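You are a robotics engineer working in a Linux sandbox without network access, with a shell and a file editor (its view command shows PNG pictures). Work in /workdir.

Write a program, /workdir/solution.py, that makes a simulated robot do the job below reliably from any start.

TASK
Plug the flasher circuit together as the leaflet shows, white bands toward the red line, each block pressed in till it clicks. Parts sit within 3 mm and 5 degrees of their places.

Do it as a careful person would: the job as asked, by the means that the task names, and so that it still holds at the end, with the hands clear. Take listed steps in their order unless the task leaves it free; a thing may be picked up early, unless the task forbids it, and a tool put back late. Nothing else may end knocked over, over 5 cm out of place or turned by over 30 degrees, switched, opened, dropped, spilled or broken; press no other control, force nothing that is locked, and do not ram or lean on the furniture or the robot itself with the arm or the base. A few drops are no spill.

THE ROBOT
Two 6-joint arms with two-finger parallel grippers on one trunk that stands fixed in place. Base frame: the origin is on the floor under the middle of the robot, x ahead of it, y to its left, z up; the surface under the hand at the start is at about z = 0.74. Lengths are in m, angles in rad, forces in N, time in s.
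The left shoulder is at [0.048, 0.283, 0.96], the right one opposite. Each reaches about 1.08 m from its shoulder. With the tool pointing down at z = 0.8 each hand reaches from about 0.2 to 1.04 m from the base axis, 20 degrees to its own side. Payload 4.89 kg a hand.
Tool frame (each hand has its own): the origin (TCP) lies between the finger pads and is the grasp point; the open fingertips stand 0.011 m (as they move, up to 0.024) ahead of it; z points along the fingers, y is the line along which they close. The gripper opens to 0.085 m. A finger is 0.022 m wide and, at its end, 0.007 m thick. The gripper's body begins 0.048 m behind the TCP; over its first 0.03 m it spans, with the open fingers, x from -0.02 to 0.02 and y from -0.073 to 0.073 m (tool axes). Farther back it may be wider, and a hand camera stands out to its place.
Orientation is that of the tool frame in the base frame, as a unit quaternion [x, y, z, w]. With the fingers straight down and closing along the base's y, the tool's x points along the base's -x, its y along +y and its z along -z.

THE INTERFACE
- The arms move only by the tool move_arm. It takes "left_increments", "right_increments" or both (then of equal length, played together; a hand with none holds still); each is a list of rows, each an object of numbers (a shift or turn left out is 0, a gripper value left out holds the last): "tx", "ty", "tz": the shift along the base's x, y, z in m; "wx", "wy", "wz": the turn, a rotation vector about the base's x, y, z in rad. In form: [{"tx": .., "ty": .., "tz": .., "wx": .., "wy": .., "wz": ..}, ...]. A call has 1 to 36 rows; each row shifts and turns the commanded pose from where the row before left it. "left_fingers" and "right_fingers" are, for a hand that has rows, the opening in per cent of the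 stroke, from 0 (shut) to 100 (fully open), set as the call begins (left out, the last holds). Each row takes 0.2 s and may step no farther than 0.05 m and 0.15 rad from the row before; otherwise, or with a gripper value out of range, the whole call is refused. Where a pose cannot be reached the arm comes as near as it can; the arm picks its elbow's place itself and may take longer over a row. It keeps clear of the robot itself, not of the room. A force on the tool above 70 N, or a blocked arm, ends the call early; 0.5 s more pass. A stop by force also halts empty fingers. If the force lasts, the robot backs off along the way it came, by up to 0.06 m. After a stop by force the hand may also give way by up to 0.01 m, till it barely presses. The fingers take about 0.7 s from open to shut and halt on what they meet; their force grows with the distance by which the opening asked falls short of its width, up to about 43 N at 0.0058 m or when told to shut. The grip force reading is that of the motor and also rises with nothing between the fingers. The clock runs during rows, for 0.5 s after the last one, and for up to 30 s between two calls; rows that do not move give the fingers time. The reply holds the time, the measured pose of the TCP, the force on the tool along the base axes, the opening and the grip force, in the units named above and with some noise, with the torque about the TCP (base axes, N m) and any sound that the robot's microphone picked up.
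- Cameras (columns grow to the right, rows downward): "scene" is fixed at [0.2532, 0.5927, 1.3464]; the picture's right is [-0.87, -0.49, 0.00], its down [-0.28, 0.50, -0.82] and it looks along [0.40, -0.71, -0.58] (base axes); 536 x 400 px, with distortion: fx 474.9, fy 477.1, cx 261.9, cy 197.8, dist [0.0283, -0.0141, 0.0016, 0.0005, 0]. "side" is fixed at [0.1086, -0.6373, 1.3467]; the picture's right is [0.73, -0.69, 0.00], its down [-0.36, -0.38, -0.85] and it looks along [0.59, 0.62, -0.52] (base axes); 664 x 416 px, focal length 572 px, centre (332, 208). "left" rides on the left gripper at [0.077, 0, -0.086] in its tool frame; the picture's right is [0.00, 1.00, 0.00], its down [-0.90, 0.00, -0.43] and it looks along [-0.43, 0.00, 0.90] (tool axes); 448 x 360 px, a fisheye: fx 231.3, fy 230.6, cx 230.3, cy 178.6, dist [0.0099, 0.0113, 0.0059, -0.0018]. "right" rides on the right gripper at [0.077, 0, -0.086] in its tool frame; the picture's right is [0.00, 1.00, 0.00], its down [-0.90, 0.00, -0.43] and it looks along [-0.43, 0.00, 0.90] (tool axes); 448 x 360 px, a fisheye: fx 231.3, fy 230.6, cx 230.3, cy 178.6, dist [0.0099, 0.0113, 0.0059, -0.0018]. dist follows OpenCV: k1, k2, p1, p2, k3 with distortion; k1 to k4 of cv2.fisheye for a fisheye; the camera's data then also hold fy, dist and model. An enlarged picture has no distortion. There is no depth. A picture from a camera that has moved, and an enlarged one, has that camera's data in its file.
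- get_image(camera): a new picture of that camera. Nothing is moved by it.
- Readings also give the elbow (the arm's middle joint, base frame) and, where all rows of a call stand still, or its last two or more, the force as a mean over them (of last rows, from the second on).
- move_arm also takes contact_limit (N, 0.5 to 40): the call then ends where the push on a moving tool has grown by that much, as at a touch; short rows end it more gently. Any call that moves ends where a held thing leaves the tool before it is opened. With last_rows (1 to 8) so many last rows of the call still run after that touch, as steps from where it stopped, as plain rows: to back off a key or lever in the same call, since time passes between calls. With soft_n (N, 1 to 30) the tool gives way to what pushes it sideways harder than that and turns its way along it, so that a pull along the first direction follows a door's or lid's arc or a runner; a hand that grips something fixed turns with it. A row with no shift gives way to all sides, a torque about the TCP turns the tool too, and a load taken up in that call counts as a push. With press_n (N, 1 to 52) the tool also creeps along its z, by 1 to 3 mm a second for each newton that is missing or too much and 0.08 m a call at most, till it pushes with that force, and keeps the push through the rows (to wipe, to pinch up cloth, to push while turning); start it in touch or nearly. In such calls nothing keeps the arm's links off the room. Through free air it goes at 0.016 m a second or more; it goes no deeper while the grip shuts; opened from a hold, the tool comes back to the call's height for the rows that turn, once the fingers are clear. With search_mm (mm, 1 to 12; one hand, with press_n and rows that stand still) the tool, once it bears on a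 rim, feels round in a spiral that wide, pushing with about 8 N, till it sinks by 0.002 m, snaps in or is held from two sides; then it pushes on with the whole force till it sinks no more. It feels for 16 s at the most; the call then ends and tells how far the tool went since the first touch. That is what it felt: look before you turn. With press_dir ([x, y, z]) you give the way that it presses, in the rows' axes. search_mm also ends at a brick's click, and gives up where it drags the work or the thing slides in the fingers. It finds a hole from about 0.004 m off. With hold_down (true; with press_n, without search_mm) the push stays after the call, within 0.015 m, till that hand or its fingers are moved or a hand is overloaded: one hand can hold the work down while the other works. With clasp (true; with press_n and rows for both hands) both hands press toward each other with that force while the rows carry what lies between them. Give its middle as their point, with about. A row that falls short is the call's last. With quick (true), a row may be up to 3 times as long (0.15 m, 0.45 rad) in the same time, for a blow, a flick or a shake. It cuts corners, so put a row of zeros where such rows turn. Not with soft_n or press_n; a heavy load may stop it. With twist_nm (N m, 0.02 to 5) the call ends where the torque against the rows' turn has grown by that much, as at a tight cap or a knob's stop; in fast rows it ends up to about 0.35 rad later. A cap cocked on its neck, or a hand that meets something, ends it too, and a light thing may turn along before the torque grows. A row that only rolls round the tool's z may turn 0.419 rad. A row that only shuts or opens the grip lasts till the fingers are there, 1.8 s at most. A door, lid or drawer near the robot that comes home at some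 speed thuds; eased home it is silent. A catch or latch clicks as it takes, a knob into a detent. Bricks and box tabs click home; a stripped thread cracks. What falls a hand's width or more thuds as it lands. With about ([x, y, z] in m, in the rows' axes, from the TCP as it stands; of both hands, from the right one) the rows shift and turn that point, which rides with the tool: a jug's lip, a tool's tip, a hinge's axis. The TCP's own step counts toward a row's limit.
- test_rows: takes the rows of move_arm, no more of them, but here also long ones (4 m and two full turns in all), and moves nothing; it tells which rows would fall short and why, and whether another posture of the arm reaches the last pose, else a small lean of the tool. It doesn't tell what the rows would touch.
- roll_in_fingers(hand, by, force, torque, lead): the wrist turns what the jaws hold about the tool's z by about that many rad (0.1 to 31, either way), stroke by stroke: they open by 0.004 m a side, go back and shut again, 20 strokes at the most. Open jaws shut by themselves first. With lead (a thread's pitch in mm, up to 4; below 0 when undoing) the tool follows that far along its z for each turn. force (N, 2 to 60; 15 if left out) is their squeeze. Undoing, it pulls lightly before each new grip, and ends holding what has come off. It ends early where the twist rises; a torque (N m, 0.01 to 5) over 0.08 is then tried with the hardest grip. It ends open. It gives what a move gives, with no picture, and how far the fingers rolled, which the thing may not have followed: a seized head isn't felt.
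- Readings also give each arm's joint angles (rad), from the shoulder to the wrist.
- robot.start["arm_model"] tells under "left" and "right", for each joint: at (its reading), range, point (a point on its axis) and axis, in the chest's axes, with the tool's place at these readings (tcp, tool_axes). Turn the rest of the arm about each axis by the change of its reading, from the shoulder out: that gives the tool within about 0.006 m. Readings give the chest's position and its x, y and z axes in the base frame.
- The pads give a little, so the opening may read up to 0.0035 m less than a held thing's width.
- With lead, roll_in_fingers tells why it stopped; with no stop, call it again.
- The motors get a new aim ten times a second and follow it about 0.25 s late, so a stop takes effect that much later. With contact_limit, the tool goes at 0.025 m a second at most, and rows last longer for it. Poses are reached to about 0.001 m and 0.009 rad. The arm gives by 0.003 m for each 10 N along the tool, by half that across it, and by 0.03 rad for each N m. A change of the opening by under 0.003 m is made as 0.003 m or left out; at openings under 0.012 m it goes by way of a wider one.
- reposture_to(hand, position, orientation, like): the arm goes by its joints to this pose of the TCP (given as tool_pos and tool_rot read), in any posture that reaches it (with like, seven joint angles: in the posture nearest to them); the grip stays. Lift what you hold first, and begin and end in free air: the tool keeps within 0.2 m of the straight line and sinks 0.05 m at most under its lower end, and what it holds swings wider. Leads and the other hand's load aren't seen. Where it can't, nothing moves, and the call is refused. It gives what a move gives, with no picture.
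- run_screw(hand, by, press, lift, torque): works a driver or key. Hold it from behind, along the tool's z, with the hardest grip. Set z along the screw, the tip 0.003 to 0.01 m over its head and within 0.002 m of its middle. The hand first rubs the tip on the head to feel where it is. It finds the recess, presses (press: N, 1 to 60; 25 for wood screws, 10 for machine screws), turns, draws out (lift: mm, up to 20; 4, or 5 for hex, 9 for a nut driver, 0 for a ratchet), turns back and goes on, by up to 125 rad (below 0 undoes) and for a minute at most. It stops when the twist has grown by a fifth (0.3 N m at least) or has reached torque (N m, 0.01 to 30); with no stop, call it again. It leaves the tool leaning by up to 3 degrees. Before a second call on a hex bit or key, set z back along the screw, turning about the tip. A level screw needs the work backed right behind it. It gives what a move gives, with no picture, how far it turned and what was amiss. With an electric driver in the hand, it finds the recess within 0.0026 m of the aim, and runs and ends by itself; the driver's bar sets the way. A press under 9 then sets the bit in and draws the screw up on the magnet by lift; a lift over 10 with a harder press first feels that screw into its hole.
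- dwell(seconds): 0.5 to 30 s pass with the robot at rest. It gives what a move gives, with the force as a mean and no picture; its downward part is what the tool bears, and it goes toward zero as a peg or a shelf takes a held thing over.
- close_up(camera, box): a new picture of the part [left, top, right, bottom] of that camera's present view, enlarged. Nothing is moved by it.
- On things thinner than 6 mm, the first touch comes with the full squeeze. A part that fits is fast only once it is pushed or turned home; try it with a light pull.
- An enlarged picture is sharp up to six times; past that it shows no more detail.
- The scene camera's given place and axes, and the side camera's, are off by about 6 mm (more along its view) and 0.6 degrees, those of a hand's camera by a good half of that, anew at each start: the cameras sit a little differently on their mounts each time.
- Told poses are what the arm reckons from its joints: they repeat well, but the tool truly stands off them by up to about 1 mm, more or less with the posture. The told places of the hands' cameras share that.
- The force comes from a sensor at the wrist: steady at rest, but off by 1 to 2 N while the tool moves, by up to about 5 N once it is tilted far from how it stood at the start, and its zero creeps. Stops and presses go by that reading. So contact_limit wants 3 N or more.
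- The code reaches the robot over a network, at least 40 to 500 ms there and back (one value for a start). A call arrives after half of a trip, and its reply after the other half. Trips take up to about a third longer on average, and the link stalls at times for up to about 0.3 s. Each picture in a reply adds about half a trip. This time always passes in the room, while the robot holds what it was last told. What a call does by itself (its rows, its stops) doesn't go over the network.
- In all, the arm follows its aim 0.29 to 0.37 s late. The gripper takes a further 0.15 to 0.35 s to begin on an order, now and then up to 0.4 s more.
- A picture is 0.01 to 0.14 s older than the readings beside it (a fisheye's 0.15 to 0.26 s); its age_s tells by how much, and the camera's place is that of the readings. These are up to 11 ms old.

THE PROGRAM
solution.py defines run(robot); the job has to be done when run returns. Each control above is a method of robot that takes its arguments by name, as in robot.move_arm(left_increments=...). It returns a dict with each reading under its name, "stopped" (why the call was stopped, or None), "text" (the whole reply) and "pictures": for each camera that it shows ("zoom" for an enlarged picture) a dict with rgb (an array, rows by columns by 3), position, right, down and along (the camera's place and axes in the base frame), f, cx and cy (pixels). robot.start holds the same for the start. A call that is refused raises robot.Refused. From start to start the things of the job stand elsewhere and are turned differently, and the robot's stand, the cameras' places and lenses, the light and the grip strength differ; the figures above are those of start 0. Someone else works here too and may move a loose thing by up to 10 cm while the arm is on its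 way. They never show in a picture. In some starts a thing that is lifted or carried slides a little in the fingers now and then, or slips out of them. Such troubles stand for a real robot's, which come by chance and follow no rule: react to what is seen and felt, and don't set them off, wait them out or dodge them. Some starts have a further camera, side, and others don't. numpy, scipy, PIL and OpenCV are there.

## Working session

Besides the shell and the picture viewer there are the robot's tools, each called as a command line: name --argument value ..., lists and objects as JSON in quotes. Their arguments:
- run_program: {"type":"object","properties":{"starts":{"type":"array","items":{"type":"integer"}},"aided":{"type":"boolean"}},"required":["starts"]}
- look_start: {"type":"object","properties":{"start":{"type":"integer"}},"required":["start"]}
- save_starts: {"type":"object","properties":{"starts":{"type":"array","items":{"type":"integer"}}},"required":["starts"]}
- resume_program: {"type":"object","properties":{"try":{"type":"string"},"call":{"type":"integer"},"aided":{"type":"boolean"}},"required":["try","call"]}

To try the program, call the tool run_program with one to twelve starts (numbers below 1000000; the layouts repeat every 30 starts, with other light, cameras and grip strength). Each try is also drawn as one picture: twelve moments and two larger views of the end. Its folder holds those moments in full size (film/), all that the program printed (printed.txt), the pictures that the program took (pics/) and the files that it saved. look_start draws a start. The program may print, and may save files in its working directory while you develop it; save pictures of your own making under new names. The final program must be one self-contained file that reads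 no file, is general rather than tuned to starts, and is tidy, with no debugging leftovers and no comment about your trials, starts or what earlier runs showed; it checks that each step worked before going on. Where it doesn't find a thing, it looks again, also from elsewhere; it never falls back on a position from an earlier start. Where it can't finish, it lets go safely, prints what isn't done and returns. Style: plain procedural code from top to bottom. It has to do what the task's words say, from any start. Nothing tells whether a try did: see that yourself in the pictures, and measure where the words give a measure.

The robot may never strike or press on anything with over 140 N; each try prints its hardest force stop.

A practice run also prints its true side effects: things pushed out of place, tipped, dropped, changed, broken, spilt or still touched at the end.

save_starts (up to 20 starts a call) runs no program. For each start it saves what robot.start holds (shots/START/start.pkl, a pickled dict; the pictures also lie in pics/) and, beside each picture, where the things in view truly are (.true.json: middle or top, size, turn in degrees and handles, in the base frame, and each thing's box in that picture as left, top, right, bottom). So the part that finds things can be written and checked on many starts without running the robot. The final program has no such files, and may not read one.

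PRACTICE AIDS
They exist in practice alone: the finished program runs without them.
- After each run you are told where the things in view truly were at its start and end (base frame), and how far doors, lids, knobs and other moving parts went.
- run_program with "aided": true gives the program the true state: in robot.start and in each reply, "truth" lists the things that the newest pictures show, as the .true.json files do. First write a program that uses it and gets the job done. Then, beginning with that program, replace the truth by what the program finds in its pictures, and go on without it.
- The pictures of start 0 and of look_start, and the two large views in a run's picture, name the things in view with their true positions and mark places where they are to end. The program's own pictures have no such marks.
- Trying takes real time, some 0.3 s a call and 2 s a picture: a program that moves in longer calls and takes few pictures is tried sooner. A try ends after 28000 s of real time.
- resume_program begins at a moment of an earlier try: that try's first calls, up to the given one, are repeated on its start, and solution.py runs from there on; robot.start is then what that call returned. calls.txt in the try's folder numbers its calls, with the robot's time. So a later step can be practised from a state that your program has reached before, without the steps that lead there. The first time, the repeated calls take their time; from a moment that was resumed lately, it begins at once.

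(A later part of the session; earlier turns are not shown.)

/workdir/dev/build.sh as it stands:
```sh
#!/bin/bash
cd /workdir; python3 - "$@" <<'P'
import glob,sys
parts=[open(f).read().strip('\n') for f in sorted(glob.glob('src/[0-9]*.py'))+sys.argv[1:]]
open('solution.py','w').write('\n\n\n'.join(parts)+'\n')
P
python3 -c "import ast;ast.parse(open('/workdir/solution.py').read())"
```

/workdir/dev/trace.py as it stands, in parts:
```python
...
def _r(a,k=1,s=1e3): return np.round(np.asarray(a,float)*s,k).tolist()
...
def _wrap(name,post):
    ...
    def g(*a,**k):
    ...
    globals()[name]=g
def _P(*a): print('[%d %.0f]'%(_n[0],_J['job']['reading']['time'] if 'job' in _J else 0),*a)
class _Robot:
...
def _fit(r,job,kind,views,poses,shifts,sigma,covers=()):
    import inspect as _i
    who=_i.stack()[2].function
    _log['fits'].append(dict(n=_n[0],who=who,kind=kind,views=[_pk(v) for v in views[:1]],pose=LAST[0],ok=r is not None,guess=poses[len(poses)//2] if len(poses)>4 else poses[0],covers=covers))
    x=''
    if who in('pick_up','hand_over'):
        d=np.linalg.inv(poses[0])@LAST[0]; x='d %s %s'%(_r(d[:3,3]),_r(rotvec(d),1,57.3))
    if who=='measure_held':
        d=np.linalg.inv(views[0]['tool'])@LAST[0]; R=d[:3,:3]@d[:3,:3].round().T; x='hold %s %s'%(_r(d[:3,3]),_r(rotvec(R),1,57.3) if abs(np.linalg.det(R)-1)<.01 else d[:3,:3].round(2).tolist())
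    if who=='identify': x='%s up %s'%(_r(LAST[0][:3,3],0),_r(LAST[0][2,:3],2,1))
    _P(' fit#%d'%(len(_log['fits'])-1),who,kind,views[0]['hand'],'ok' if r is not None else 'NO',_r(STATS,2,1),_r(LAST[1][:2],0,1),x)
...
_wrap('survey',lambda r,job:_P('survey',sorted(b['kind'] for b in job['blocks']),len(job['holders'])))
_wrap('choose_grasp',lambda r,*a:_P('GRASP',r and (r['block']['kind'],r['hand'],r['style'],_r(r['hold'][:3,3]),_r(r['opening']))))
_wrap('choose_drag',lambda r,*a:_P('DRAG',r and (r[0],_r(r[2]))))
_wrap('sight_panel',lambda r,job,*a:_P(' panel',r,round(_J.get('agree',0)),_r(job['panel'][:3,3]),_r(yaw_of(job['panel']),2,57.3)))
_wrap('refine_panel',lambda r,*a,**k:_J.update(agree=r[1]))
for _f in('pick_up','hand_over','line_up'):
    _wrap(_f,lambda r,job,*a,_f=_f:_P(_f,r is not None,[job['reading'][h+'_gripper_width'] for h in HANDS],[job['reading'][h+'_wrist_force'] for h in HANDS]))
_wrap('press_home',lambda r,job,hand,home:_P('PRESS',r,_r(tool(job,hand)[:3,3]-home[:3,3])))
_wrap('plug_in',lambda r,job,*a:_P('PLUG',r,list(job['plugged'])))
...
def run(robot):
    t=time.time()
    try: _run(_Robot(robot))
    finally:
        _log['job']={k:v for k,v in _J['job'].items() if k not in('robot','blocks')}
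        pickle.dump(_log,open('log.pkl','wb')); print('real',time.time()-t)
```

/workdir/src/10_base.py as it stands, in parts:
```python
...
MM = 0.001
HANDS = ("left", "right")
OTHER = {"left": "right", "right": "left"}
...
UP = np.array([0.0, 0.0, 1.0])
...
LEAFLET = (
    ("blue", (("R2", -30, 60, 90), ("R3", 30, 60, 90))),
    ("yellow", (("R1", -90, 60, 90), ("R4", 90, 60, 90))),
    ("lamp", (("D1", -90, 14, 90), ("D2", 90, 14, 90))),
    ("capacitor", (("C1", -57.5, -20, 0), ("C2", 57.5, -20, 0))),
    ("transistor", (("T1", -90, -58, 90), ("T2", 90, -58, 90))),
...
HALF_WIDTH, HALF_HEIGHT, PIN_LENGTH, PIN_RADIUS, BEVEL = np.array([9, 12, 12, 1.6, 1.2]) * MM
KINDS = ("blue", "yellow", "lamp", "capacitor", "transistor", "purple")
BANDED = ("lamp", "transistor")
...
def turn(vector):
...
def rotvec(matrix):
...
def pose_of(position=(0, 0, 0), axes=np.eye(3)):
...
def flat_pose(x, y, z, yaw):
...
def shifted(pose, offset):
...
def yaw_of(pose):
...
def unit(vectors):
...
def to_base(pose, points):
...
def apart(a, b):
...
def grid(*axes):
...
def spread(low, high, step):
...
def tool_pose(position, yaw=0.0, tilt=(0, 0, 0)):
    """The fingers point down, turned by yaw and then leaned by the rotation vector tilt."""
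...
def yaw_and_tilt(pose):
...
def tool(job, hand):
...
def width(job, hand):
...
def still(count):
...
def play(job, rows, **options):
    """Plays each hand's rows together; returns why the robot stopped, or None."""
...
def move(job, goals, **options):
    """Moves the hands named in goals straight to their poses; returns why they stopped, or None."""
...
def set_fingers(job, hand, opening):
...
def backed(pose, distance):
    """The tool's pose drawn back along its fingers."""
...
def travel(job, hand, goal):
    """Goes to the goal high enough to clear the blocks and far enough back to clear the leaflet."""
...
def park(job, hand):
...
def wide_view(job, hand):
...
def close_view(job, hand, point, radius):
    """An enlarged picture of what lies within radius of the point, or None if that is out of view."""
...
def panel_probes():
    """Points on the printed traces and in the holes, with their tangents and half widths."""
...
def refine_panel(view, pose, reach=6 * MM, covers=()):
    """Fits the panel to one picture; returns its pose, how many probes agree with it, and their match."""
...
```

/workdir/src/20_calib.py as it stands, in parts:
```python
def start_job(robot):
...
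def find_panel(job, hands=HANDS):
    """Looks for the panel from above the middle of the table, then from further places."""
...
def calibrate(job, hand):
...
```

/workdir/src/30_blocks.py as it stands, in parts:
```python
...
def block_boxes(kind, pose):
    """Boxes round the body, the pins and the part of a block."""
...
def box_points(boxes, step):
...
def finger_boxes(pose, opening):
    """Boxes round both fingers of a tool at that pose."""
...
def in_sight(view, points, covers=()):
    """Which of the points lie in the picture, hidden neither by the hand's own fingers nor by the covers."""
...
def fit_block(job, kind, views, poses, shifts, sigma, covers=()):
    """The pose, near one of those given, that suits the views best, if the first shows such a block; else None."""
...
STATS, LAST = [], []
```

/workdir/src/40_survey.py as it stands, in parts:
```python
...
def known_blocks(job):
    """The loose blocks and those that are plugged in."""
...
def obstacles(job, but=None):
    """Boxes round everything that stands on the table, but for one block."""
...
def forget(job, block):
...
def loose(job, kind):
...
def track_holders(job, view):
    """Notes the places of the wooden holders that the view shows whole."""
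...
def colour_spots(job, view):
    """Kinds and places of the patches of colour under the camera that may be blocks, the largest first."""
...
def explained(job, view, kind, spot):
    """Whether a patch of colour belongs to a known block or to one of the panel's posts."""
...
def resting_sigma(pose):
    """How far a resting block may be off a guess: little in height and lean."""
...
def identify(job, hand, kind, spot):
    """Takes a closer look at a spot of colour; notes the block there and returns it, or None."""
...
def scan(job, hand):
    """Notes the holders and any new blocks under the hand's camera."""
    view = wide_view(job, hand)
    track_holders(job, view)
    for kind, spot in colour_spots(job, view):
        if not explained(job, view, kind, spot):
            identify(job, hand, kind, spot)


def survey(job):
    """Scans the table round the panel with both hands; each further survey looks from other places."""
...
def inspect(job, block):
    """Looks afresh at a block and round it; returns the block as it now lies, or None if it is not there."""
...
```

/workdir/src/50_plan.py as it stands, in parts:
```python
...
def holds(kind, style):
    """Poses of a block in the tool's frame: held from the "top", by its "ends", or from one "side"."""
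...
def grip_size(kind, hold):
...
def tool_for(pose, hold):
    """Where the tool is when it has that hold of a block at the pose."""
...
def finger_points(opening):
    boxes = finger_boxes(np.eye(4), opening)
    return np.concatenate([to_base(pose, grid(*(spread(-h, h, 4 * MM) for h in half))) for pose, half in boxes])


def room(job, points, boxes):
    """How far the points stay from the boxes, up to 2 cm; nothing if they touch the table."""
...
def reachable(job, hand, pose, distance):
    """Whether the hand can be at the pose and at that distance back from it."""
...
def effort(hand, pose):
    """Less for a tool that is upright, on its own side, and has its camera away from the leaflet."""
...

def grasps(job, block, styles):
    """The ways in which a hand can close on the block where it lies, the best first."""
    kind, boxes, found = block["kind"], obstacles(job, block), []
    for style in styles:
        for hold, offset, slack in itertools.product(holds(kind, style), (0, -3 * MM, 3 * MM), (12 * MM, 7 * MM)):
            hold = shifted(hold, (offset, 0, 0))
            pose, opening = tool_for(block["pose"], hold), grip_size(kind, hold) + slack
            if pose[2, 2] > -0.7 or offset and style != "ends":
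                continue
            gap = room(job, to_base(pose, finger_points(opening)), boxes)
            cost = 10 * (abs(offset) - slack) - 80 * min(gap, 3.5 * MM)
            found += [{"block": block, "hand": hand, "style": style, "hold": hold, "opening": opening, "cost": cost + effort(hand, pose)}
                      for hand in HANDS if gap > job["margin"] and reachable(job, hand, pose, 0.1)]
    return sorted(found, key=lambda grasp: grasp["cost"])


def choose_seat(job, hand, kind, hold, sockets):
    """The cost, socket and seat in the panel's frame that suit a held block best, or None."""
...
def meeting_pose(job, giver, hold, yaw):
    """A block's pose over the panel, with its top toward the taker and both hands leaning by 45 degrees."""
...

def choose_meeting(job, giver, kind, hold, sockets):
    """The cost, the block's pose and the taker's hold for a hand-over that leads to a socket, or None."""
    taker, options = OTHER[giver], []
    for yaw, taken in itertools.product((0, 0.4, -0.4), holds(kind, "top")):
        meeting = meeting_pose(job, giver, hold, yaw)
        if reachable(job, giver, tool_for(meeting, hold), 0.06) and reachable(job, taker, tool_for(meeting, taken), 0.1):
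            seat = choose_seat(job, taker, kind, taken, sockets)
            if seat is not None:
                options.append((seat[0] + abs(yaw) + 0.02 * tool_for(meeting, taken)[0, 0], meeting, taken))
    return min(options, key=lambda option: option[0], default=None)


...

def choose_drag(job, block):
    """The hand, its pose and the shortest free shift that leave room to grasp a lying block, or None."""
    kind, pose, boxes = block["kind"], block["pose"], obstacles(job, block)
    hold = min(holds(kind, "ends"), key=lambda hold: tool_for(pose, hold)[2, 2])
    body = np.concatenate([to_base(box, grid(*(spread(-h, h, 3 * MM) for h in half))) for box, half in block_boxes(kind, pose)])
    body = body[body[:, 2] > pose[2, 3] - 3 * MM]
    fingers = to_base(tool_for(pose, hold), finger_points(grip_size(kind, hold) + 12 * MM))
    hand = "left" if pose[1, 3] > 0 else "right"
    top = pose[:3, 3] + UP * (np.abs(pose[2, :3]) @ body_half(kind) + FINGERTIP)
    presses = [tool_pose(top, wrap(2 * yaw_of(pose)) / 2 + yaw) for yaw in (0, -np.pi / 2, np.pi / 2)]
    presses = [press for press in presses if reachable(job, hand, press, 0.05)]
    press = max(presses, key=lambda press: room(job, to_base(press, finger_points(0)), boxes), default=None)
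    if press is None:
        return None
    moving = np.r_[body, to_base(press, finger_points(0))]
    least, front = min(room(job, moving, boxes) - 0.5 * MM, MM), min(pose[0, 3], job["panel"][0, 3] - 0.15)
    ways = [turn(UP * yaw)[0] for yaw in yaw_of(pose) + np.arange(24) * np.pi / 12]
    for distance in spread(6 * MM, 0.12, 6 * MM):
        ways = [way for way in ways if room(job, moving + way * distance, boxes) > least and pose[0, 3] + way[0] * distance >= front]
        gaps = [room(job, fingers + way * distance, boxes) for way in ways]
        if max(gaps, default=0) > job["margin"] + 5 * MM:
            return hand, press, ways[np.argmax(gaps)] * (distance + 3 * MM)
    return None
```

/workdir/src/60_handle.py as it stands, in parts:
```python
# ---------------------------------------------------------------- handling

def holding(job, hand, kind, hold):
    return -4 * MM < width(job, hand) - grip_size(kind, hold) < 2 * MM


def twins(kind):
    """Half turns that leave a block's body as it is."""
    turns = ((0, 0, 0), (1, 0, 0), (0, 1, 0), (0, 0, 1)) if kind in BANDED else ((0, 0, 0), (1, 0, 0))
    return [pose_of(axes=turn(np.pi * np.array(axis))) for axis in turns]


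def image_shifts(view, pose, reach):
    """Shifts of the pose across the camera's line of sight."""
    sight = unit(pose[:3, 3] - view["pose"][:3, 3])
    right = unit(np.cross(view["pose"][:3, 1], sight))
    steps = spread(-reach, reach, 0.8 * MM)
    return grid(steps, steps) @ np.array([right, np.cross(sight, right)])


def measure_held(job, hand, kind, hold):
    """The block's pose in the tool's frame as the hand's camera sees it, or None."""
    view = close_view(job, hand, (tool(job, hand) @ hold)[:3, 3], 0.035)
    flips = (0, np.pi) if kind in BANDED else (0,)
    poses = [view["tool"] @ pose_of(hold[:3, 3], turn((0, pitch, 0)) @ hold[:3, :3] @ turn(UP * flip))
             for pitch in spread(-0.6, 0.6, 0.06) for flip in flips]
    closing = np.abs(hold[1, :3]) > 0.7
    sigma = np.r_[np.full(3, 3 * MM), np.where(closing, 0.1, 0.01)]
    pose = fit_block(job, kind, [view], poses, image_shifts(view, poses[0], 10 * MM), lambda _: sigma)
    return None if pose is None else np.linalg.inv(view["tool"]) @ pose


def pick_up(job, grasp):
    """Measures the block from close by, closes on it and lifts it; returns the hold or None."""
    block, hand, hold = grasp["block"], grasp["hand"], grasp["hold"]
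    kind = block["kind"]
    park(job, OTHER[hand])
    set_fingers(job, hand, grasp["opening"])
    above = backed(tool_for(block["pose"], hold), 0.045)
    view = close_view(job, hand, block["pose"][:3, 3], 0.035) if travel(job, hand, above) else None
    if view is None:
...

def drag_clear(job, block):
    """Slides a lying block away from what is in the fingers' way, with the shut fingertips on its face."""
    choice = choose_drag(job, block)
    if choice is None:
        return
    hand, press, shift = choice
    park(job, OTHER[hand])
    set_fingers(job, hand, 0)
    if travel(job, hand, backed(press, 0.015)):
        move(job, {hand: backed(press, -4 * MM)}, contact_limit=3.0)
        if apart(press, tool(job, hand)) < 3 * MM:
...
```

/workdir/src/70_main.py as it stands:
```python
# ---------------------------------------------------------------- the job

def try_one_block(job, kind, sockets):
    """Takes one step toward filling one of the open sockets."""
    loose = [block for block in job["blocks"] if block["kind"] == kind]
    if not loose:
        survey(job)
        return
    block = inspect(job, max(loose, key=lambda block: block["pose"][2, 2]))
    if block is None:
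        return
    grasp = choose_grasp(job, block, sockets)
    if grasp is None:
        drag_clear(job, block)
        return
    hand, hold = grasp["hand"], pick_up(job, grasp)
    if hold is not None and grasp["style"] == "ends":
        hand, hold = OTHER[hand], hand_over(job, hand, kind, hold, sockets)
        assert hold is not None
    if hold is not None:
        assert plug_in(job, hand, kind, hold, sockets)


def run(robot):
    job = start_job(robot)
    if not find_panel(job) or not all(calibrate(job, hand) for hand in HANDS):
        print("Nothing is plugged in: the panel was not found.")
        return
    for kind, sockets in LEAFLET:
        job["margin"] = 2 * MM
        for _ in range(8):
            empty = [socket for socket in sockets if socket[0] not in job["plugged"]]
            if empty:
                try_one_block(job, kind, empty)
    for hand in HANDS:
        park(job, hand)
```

View /workdir/v/a.png

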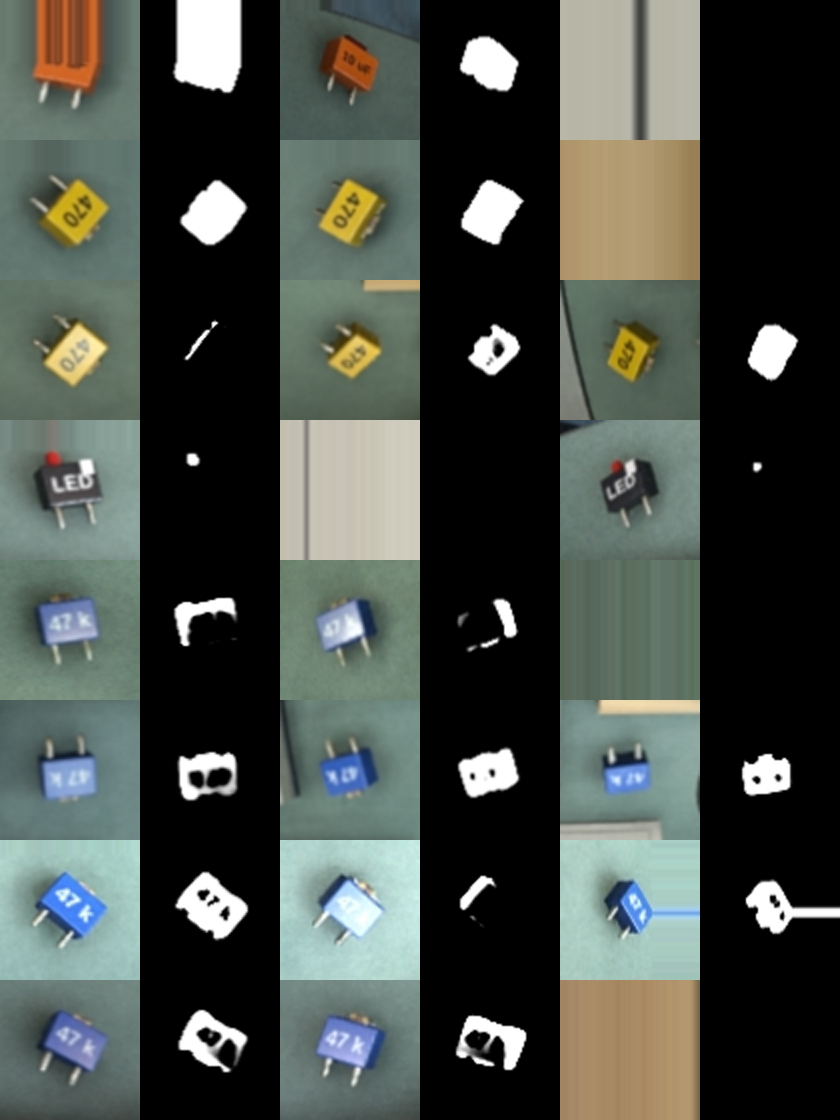

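```bash
cd /workdir && python3 - <<'P'
def sub(f,a,b):
    s=open(f).read(); assert s.count(a)==1,(f,a,s.count(a)); open(f,'w').write(s.replace(a,b))
sub('src/40_survey.py','''    view = wide_view(job, hand)
    track_holders(job, view)
    for kind, spot in colour_spots(job, view):
        if not explained(job, view, kind, spot):
            identify(job, hand, kind, spot)
''','''    view, misses = wide_view(job, hand), dict.fromkeys(KINDS, 0)
    track_holders(job, view)
    for kind, spot in colour_spots(job, view):
        if misses[kind] < 2 and not explained(job, view, kind, spot):
            misses[kind] += identify(job, hand, kind, spot) is None
''')
s=open('src/50_plan.py').read()
a=s.index('def choose_meeting'); b=s.index('def choose_drag')
s=s[:a]+'''def meetings(job, giver, given_holds, taken_holds):
    """The cost, the block's pose and the two holds for each way in which the hands can meet at a block."""
    found = []
    for yaw, given, taken in itertools.product((0, 0.4, -0.4), given_holds, taken_holds):
        meeting = meeting_pose(job, giver, given, yaw)
        giving, taking = tool_for(meeting, given), tool_for(meeting, taken)
        if reachable(job, giver, giving, 0.06) and reachable(job, OTHER[giver], taking, 0.1):
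            found.append((abs(yaw) + 0.02 * taking[0, 0], meeting, given, taken))
    return sorted(found, key=lambda option: option[0])


def choose_meeting(job, giver, kind, hold, sockets):
    """The cost, the block's pose and the taker's hold for a hand-over that leads to a socket, or None."""
    options = [(cost + seat[0], meeting, taken) for cost, meeting, _, taken in meetings(job, giver, [hold], holds(kind, "top"))
               if (seat := choose_seat(job, OTHER[giver], kind, taken, sockets))]
    return min(options, key=lambda option: option[0], default=None)


def choose_grasp(job, block, sockets):
    """The best grasp from which the block can go on into a socket, else one to lay it elsewhere, or None."""
    options = grasps(job, block)
    for grasp in options:
        onward = {"top": choose_seat, "ends": choose_meeting}.get(grasp["style"])
        if onward and onward(job, grasp["hand"], block["kind"], grasp["hold"], sockets):
            return grasp
    return options[0] if options else None


def choose_rest(job, load):
    """The tool's pose for setting a held block down on the panel's bare part so that it ends on its side."""
    hand, kind, hold = load["hand"], load["kind"], load["hold"]
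    lean, boxes, options = {"top": 0.45, "ends": 0.0, "side": 0.7}[load["style"]], obstacles(job)[1:], []
    for x, yaw in itertools.product((0, -0.035, 0.035), np.arange(8) * np.pi / 4):
        pose = tool_pose((0, 0, 0), yaw) @ pose_of(axes=turn((lean, 0, 0)))
        body = box_points(block_boxes(kind, pose @ hold), 4 * MM)
        offset = to_base(job["panel"], np.array([x, -0.068, 0])) - np.r_[body[:, :2].mean(0), body[:, 2].min()]
        pose = shifted(pose, offset)
        if reachable(job, hand, pose, 0.06):
            gap = room(job, np.r_[body + offset, to_base(pose, finger_points(grip_size(kind, hold) + 8 * MM))], boxes)
            options.append((effort(hand, pose) + 5 * abs(x) - 80 * min(gap, 0.012), pose))
    return min(options, key=lambda option: option[0], default=(0, None))[1]


'''+s[b:]
open('src/50_plan.py','w').write(s)
sub('src/50_plan.py','''    boxes = finger_boxes(np.eye(4), opening)
    return np.concatenate([to_base(pose, grid(*(spread(-h, h, 4 * MM) for h in half))) for pose, half in boxes])
''','''    return box_points(finger_boxes(np.eye(4), opening), 4 * MM)
''')
sub('src/50_plan.py','''    body = np.concatenate([to_base(box, grid(*(spread(-h, h, 3 * MM) for h in half))) for box, half in block_boxes(kind, pose)])
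''','''    body = box_points(block_boxes(kind, pose), 3 * MM)
''')
sub('src/50_plan.py','def grasps(job, block, styles):','def grasps(job, block):')
sub('src/50_plan.py','    for style in styles:','    for style in ("top", "ends", "side"):')
sub('src/50_plan.py','''{"block": block, "hand": hand, "style": style,''','''{"kind": kind, "hand": hand, "style": style,''')

s=open('src/60_handle.py').read()
drag=s[s.index('def drag_clear'):]
open('src/60_handle.py','w').write('''# ---------------------------------------------------------------- handling

def holding(job, load):
    return -4 * MM < width(job, load["hand"]) - grip_size(load["kind"], load["hold"]) < 2 * MM


def held_pose(job, load):
    return tool(job, load["hand"]) @ load["hold"]


def twins(kind, pose):
    """The pose and those half turns of it that leave a block's body as it is and not upside down."""
    axes = ((0, 0, 0), (1, 0, 0), (0, 1, 0), (0, 0, 1)) if kind in BANDED else ((0, 0, 0), (1, 0, 0))
    poses = [pose @ pose_of(axes=turn(np.pi * np.array(axis))) for axis in axes]
    return [twin for twin in poses if twin[2, 2] > -0.7]


def image_shifts(view, pose, reach):
    """Shifts of the pose across the camera's line of sight."""
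    sight = unit(pose[:3, 3] - view["pose"][:3, 3])
    right = unit(np.cross(view["pose"][:3, 1], sight))
    steps = spread(-reach, reach, 0.8 * MM)
    return grid(steps, steps) @ np.array([right, np.cross(sight, right)])


def measure_held(job, load, viewer):
    """Measures with the viewer's camera how a block sits in the hand; returns whether it was seen there."""
    hand, kind, hold = load["hand"], load["kind"], load["hold"]
    view = close_view(job, viewer, held_pose(job, load)[:3, 3], 0.035) if holding(job, load) else None
    if view is None:
        return False
    own = viewer == hand
    holder, covers = (view["tool"], []) if own else (tool(job, hand), finger_boxes(tool(job, hand), width(job, hand)))
    # From its own hand a block that is held from the top looks alike at any swing between the pads.
    most = 0.0 if own and load["style"] == "top" else 0.6
    square = hold[:3, :3] if most == 0 else min(holds(kind, load["style"]), key=lambda h: -np.trace(h.T @ hold))[:3, :3]
    poses = [holder @ pose_of(hold[:3, 3], turn((0, swing, 0)) @ square @ turn(UP * flip))
             for swing in spread(-most, most, 0.06) for flip in ((0, np.pi) if kind in BANDED else (0,))]
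    sigma = np.r_[np.full(3, 3 * MM), np.where(np.abs(hold[1, :3]) > 0.7, most / 6, 0) + 0.003]
    pose = fit_block(job, kind, [view], poses, image_shifts(view, poses[0], 10 * MM), lambda _: sigma, covers)
    if pose is not None:
        load["hold"] = np.linalg.inv(holder) @ pose
    return pose is not None


def close_on(job, load, goal):
    """Goes gently to the goal and shuts the fingers; returns whether they hold the block, else backs out."""
    hand, start, opening = load["hand"], tool(job, load["hand"]), width(job, load["hand"])
    move(job, {hand: backed(goal, 0.028)})
    if not move(job, {hand: goal}, contact_limit=5.0) or apart(goal, tool(job, hand)) < 2 * MM:
        set_fingers(job, hand, 0)
        if holding(job, load):
            return True
        set_fingers(job, hand, max(opening, width(job, hand) + 6 * MM))
    move(job, {hand: start})
    return False


def pick_up(job, block, load):
    """Measures the block from close by, closes on it and lifts it; returns whether the fingers got it."""
    hand, kind, hold = load["hand"], load["kind"], load["hold"]
    park(job, OTHER[hand])
    set_fingers(job, hand, load["opening"])
    above = backed(tool_for(block["pose"], hold), 0.045)
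    view = close_view(job, hand, block["pose"][:3, 3], 0.035) if travel(job, hand, above) else None
    if view is None:
        return False
    views = [view, block["view"]] if block["view"]["hand"] == hand else [view]
    pose = fit_block(job, kind, views, twins(kind, block["pose"]), image_shifts(view, block["pose"], 4 * MM),
                     lambda guess: resting_sigma(guess) * 3)
    if pose is None or np.linalg.norm(rotvec(pose.T @ block["pose"])) > 0.25:
        return False
    goal = tool_for(pose, hold)
    if goal[2, 2] < -np.cos(0.05):
        goal = tool_pose(goal[:3, 3], yaw_and_tilt(goal)[0])
    if not close_on(job, load, goal):
        job["margin"] += MM
        return False
    forget(job, block)
    move(job, {hand: backed(goal, 0.02)}, contact_limit=30.0)
    move(job, {hand: above})
    return True


def hand_over(job, load, sockets):
    """Passes a block that is held by its ends to the other hand; returns whether that hand has it."""
    giver, taker, kind = load["hand"], OTHER[load["hand"]], load["kind"]
    for measured in (False, True):
        choice = choose_meeting(job, giver, kind, load["hold"], sockets)
        if choice is None or not travel(job, giver, tool_for(choice[1], load["hold"])):
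            return False
        if not measured and not measure_held(job, load, giver):
            return False
    taken = {"kind": kind, "hand": taker, "style": "top", "hold": choice[2]}
    goal, expected, pose = tool_for(choice[1], taken["hold"]), held_pose(job, load), None
    set_fingers(job, taker, 0.03)
    if travel(job, taker, backed(goal, 0.1)) and not move(job, {taker: backed(goal, 0.05)}) and holding(job, load):
        view, sigma = close_view(job, taker, expected[:3, 3], 0.035), np.r_[np.full(3, 1.5 * MM), np.full(3, 0.01)]
        pose = fit_block(job, kind, [view], [expected], image_shifts(view, expected, 6 * MM), lambda _: sigma,
                         finger_boxes(tool(job, giver), width(job, giver)))
    if pose is None or not close_on(job, taken, tool_for(pose, taken["hold"])):
        move(job, {taker: backed(tool(job, taker), 0.06)})
        park(job, taker)
        return False
    set_fingers(job, giver, grip_size(kind, load["hold"]) + 14 * MM)
    move(job, {giver: backed(tool(job, giver), 0.06)})
    load.update(taken)
    measure_held(job, load, giver)
    park(job, giver)
    return True


def show(job, load):
    """Holds a block, gripped from the top, broadside to the other hand's camera to measure its swing."""
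    hand, viewer = load["hand"], OTHER[load["hand"]]
    for _, meeting, facing, _ in meetings(job, viewer, holds(load["kind"], "ends"), [load["hold"]])[:1]:
        if travel(job, hand, tool_for(meeting, load["hold"])) and travel(job, viewer, backed(tool_for(meeting, facing), 0.06)):
            measure_held(job, load, viewer)
    park(job, viewer)


def sight_panel(job, hand, covers=()):
    """Brings the panel's pose up to date from where the hand is; returns whether it was there."""
    view = wide_view(job, hand)
    covers = [*covers, *(box for block in known_blocks(job) for box in block_boxes(block["kind"], block["pose"]))]
    pose, agreeing, _ = refine_panel(view, job["panel"], covers=covers)
    there = agreeing > max(40, 0.35 * in_sight(view, to_base(pose, panel_probes()[0]), covers).sum())
    if there:
        job["panel"] = flat_pose(*pose[:3, 3], yaw_of(pose))
    return there


def line_up(job, load, seat):
    """Brings the pins just over their holes; returns whether the camera shows them there."""
    hand, kind = load["hand"], load["kind"]
    for _ in range(6):
        goal = tool_for(shifted(job["panel"] @ seat, UP * (PIN_LENGTH + 4 * MM)), load["hold"])
        near = apart(goal, tool(job, hand)) < 0.03 and np.linalg.norm(rotvec(goal.T @ tool(job, hand))) < 0.3
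        if near:
            move(job, {hand: goal})
        elif not travel(job, hand, shifted(goal, UP * 0.02)):
            return False
        if not measure_held(job, load, hand):
            return False
        if not sight_panel(job, hand, block_boxes(kind, held_pose(job, load))):
            find_panel(job, [hand])
            continue
        error = np.linalg.inv(job["panel"] @ seat) @ held_pose(job, load)
        tips = to_base(error, np.array([0, 0, -HALF_HEIGHT - PIN_LENGTH]))
        if near and np.linalg.norm(tips[:2]) < 0.6 * MM and np.linalg.norm(rotvec(error)) < 0.03:
            return True
    return False


def press_home(job, load, seat, feel):
    """Slides the pins in, feeling for the holes if asked to, and presses; returns whether the block clicked."""
    hand, home = load["hand"], tool_for(job["panel"] @ seat, load["hold"])
    move(job, {hand: shifted(home, UP * 2 * MM)}, contact_limit=8.0)
    for push in (22.0, 30.0, 38.0):
        on_rim = tool(job, hand)[2, 3] - home[2, 3] > 7 * MM
        if job["reading"].get("heard") or not holding(job, load) or on_rim and not feel:
            break
        play(job, {hand: still(8)}, press_n=push, press_dir=[0.0, 0.0, -1.0], **({"search_mm": 4.0} if on_rim else {}))
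        feel = False
    return bool(job["reading"].get("heard")) and tool(job, hand)[2, 3] - home[2, 3] < 3 * MM


def is_seated(job, hand, kind, seat):
    """Whether the hand's camera shows such a block in the seat, the right way round."""
    home = job["panel"] @ seat
    view = close_view(job, hand, home[:3, 3], 0.035)
    if view is None:
        return False
    covers = [box for block in known_blocks(job) for box in block_boxes(block["kind"], block["pose"])]
    pose = fit_block(job, kind, [view], twins(kind, home), image_shifts(view, home, 4 * MM), resting_sigma, covers)
    return pose is not None and apart(pose, home) < 3 * MM and np.linalg.norm(rotvec(home.T @ pose)) < np.radians(5)


def let_go(job, load):
    set_fingers(job, load["hand"], grip_size(load["kind"], load["hold"]) + 10 * MM)
    move(job, {load["hand"]: backed(tool(job, load["hand"]), 0.05)})


def plug_in(job, load, sockets):
    """Presses the held block into one of the sockets and lets go; returns whether it is home."""
    hand, kind = load["hand"], load["kind"]
    for attempt in range(3):
        if attempt > 0:
            show(job, load)
        choice = choose_seat(job, hand, kind, load["hold"], sockets)
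        if choice is None or not holding(job, load):
            return False
        _, socket, seat = choice
        if not line_up(job, load, seat):
            continue
        above = tool(job, hand)
        if press_home(job, load, seat, feel=attempt > 0):
            let_go(job, load)
            for yaw in (0, 1.0, -1.0):
                move(job, {hand: tool_pose(above[:3, 3] + UP * 0.04, yaw_and_tilt(above)[0] + yaw)})
                if is_seated(job, hand, kind, seat):
                    job["plugged"][socket[0]] = kind, seat
                    return True
            return False
        move(job, {hand: above}, contact_limit=30.0)
    return False


def put_down(job, load):
    """Lays the held block on the panel's bare part, from where it can be taken anew."""
    hand, rest = load["hand"], choose_rest(job, load)
    if rest is not None and travel(job, hand, shifted(rest, UP * 0.02)):
        move(job, {hand: shifted(rest, -UP * 3 * MM)}, contact_limit=3.0)
    let_go(job, load)
    if travel(job, hand, tool_pose(tool(job, hand)[:3, 3] * [1, 1, 0] + UP * (job["table"] + 0.17))):
        scan(job, hand)


'''+drag)
open('src/70_main.py','w').write('''# ---------------------------------------------------------------- the job

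def work_on(job, kind, sockets):
    """Takes one step toward filling one of the sockets: finds a block, frees it, or plugs it in."""
    if not loose(job, kind):
        survey(job)
        return
    block = inspect(job, max(loose(job, kind), key=lambda block: block["pose"][2, 3]))
    if block is None:
        return
    load = choose_grasp(job, block, sockets)
    if load is None:
        drag_clear(job, block)
        return
    if not pick_up(job, block, load):
        return
    if load["style"] == "top":
        show(job, load)
    for _ in range(2):
        if load["style"] == "ends" and holding(job, load):
            hand_over(job, load, sockets)
    if load["style"] == "top" and plug_in(job, load, sockets):
        return
    if holding(job, load):
        put_down(job, load)
    else:
        set_fingers(job, load["hand"], 0.045)
        survey(job)


def empty(job, sockets):
    return [socket for socket in sockets if socket[0] not in job["plugged"]]


def run(robot):
    job = start_job(robot)
    if not find_panel(job) or not all(calibrate(job, hand) for hand in HANDS):
        print("Nothing is plugged in: the panel was not found.")
        return
    for kind, sockets in LEAFLET:
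        job["margin"] = 2 * MM
        for _ in range(14):
            if empty(job, sockets):
                work_on(job, kind, empty(job, sockets))
        if empty(job, sockets):
            break
    for hand in HANDS:
        park(job, hand)
    missing = [socket[0] for _, sockets in LEAFLET for socket in empty(job, sockets)]
    print("Not plugged in: " + ", ".join(missing) if missing else "All blocks are plugged in.")
''')
sub('dev/trace.py','''    if who in('pick_up','hand_over'):''','''    if who in('pick_up','hand_over','is_seated'):''')
sub('dev/trace.py','''        d=np.linalg.inv(views[0]['tool'])@LAST[0];''','''        hh=_i.stack()[2].frame.f_locals['holder']; d=np.linalg.inv(hh)@LAST[0];''')
sub('dev/trace.py',"r['block']['kind']","r['kind']")
sub('dev/trace.py',"for _f in('pick_up','hand_over','line_up'):","for _f in('pick_up','hand_over','line_up','put_down','close_on'):")
sub('dev/trace.py',"_P(_f,r is not None,[job['reading'][h+'_gripper_width'] for h in HANDS],[job['reading'][h+'_wrist_force'] for h in HANDS]))","(_f in('put_down',) or not r) and _P(_f.upper(),r,[job['reading'][h+'_gripper_width'] for h in HANDS],[job['reading'][h+'_wrist_force'] for h in HANDS]))")
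sub('dev/trace.py',"lambda r,job,hand,home:_P('PRESS',r,_r(tool(job,hand)[:3,3]-home[:3,3])))","lambda r,job,load,seat,feel:_P('PRESS',r,_r(held_pose(job,load)[:3,3]-(job['panel']@seat)[:3,3])))")
sub('dev/trace.py',"_wrap('refine_panel',lambda r,*a,**k:_J.update(agree=r[1]))","_wrap('refine_panel',lambda r,view,*a,**k:_J.update(agree=r[1],vis=in_sight(view,to_base(r[0],panel_probes()[0]),k.get('covers',())).sum()))")
sub('dev/trace.py',"round(_J.get('agree',0)),","round(_J.get('agree',0)),_J.get('vis'),")
sub('dev/trace.py',"def _P(*a): print('[%d %.0f]'%(_n[0],_J['job']['reading']['time'] if 'job' in _J else 0),*a)","_out=open('trace.txt','w')\ndef _P(*a): print('[%d %.0f]'%(_n[0],_J['job']['reading']['time'] if 'job' in _J else 0),*a,file=_out,flush=True)")
sub('dev/trace.py',"print('real',time.time()-t)","print('real',round(time.time()-t),'cpu',round(time.process_time()),'calls',_n[0])")
P
dev/build.sh dev/trace.py
```

```text
(no output)
```

run_program --starts '[0,3]'

```text
start 0: the program ran to its end; ended at 1001 s after 581 calls; force stops 0; side effects: none; picture: runs/012_start0/film.png
truly, at the start (base frame, m): plug-in panel middle [0.674, 0.021, 0.759], turned -90.0 degrees; blue resistor block middle [0.523, 0.074, 0.749], turned 178.0 degrees; capacitor block middle [0.75, 0.201, 0.749], turned -102.0 degrees; lamp block middle [0.505, -0.04, 0.749], turned 4.0 degrees; transistor block middle [0.509, 0.193, 0.749], turned -139.0 degrees; yellow resistor block middle [0.816, 0.221, 0.749], turned -53.0 degrees; yellow resistor block middle [0.592, -0.148, 0.765], turned -73.0 degrees; transistor block middle [0.656, -0.362, 0.749], turned 108.0 degrees; lamp block middle [0.763, -0.158, 0.749], turned 16.0 degrees; capacitor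 block middle [0.763, -0.247, 0.749], turned 113.0 degrees; blue resistor block middle [0.536, -0.22, 0.749], turned -23.0 degrees; purple resistor block middle [0.612, -0.282, 0.765], turned -90.0 degrees; purple resistor block middle [0.682, 0.25, 0.765], turned -90.0 degrees; block holder middle [0.647, -0.23, 0.748], turned -90.0 degrees; block holder middle [0.647, 0.25, 0.748], turned -90.0 degrees; solder spool middle [0.657, -0.615, 0.755], turned -90.0 degrees
truly, at the end (base frame, m): plug-in panel middle [0.674, 0.02, 0.759], turned -90.0 degrees; blue resistor block middle [0.733, -0.01, 0.773], turned 89.0 degrees; capacitor block middle [0.653, -0.038, 0.774], turned 90.0 degrees; lamp block middle [0.687, -0.07, 0.775], turned -90.0 degrees; transistor block middle [0.615, -0.069, 0.773], turned -90.0 degrees; yellow resistor block middle [0.734, 0.11, 0.773], turned 90.0 degrees; yellow resistor block middle [0.733, -0.07, 0.773], turned -90.0 degrees; transistor block middle [0.616, 0.111, 0.773], turned -90.0 degrees; lamp block middle [0.688, 0.11, 0.775], turned -90.0 degrees; capacitor block middle [0.654, 0.078, 0.774], turned 90.0 degrees; blue resistor block middle [0.734, 0.05, 0.773], turned -90.0 degrees; yellow test lead middle [0.554, 0.585, 0.743]; yellow banana plug middle [0.65, 0.559, 0.746], turned -90.0 degrees; yellow banana plug middle [0.65, 0.611, 0.746], turned -90.0 degrees; solder spool middle [0.657, -0.615, 0.755], turned -90.0 degrees; purple resistor block middle [0.612, -0.282, 0.765], turned -90.0 degrees
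All blocks are plugged in.
real 1484 cpu 70 calls 581

start 3: the program ran to its end; ended at 1013 s after 638 calls; force stops 0; side effects: none; picture: runs/012_start3/film.png
truly, at the start (base frame, m): plug-in panel middle [0.69, -0.088, 0.759], turned -88.0 degrees; blue resistor block middle [0.665, 0.332, 0.749], turned -39.0 degrees; capacitor block middle [0.488, -0.011, 0.749], turned -106.0 degrees; lamp block middle [0.632, 0.251, 0.749], turned 94.0 degrees; transistor block middle [0.53, 0.24, 0.749], turned -9.0 degrees; yellow resistor block middle [0.501, 0.131, 0.749], turned -126.0 degrees; yellow resistor block middle [0.612, -0.278, 0.765], turned -90.0 degrees; transistor block middle [0.522, -0.414, 0.749], turned 172.0 degrees; lamp block middle [0.505, -0.232, 0.749], turned 3.0 degrees; capacitor block middle [0.77, -0.282, 0.749], turned -95.0 degrees; blue resistor block middle [0.527, -0.306, 0.749], turned 49.0 degrees; purple resistor block middle [0.682, 0.15, 0.765], turned -90.0 degrees; block holder middle [0.647, 0.15, 0.748], turned -90.0 degrees; purple resistor block middle [0.612, -0.382, 0.765], turned -90.0 degrees; block holder middle [0.647, -0.33, 0.748], turned -90.0 degrees; yellow banana plug middle [0.65, 0.459, 0.746], turned -90.0 degrees
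truly, at the end (base frame, m): plug-in panel middle [0.69, -0.088, 0.759], turned -88.0 degrees; blue resistor block middle [0.75, -0.116, 0.773], turned 91.0 degrees; capacitor block middle [0.668, -0.03, 0.774], turned -89.0 degrees; lamp block middle [0.701, 0.003, 0.775], turned -88.0 degrees; transistor block middle [0.634, -0.179, 0.773], turned -89.0 degrees; yellow resistor block middle [0.747, 0.004, 0.773], turned 92.0 degrees; yellow resistor block middle [0.752, -0.176, 0.773], turned -88.0 degrees; transistor block middle [0.629, 0.001, 0.773], turned -89.0 degrees; lamp block middle [0.706, -0.177, 0.775], turned -89.0 degrees; capacitor block middle [0.671, -0.146, 0.774], turned 91.0 degrees; blue resistor block middle [0.749, -0.056, 0.773], turned -88.0 degrees; yellow test lead middle [0.554, 0.485, 0.743]; purple resistor block middle [0.612, -0.382, 0.765], turned -90.0 degrees; yellow banana plug middle [0.65, 0.459, 0.746], turned -90.0 degrees; yellow banana plug middle [0.65, 0.511, 0.746], turned -90.0 degrees; block holder middle [0.647, -0.33, 0.748], turned -90.0 degrees
All blocks are plugged in.
real 1590 cpu 87 calls 638
```

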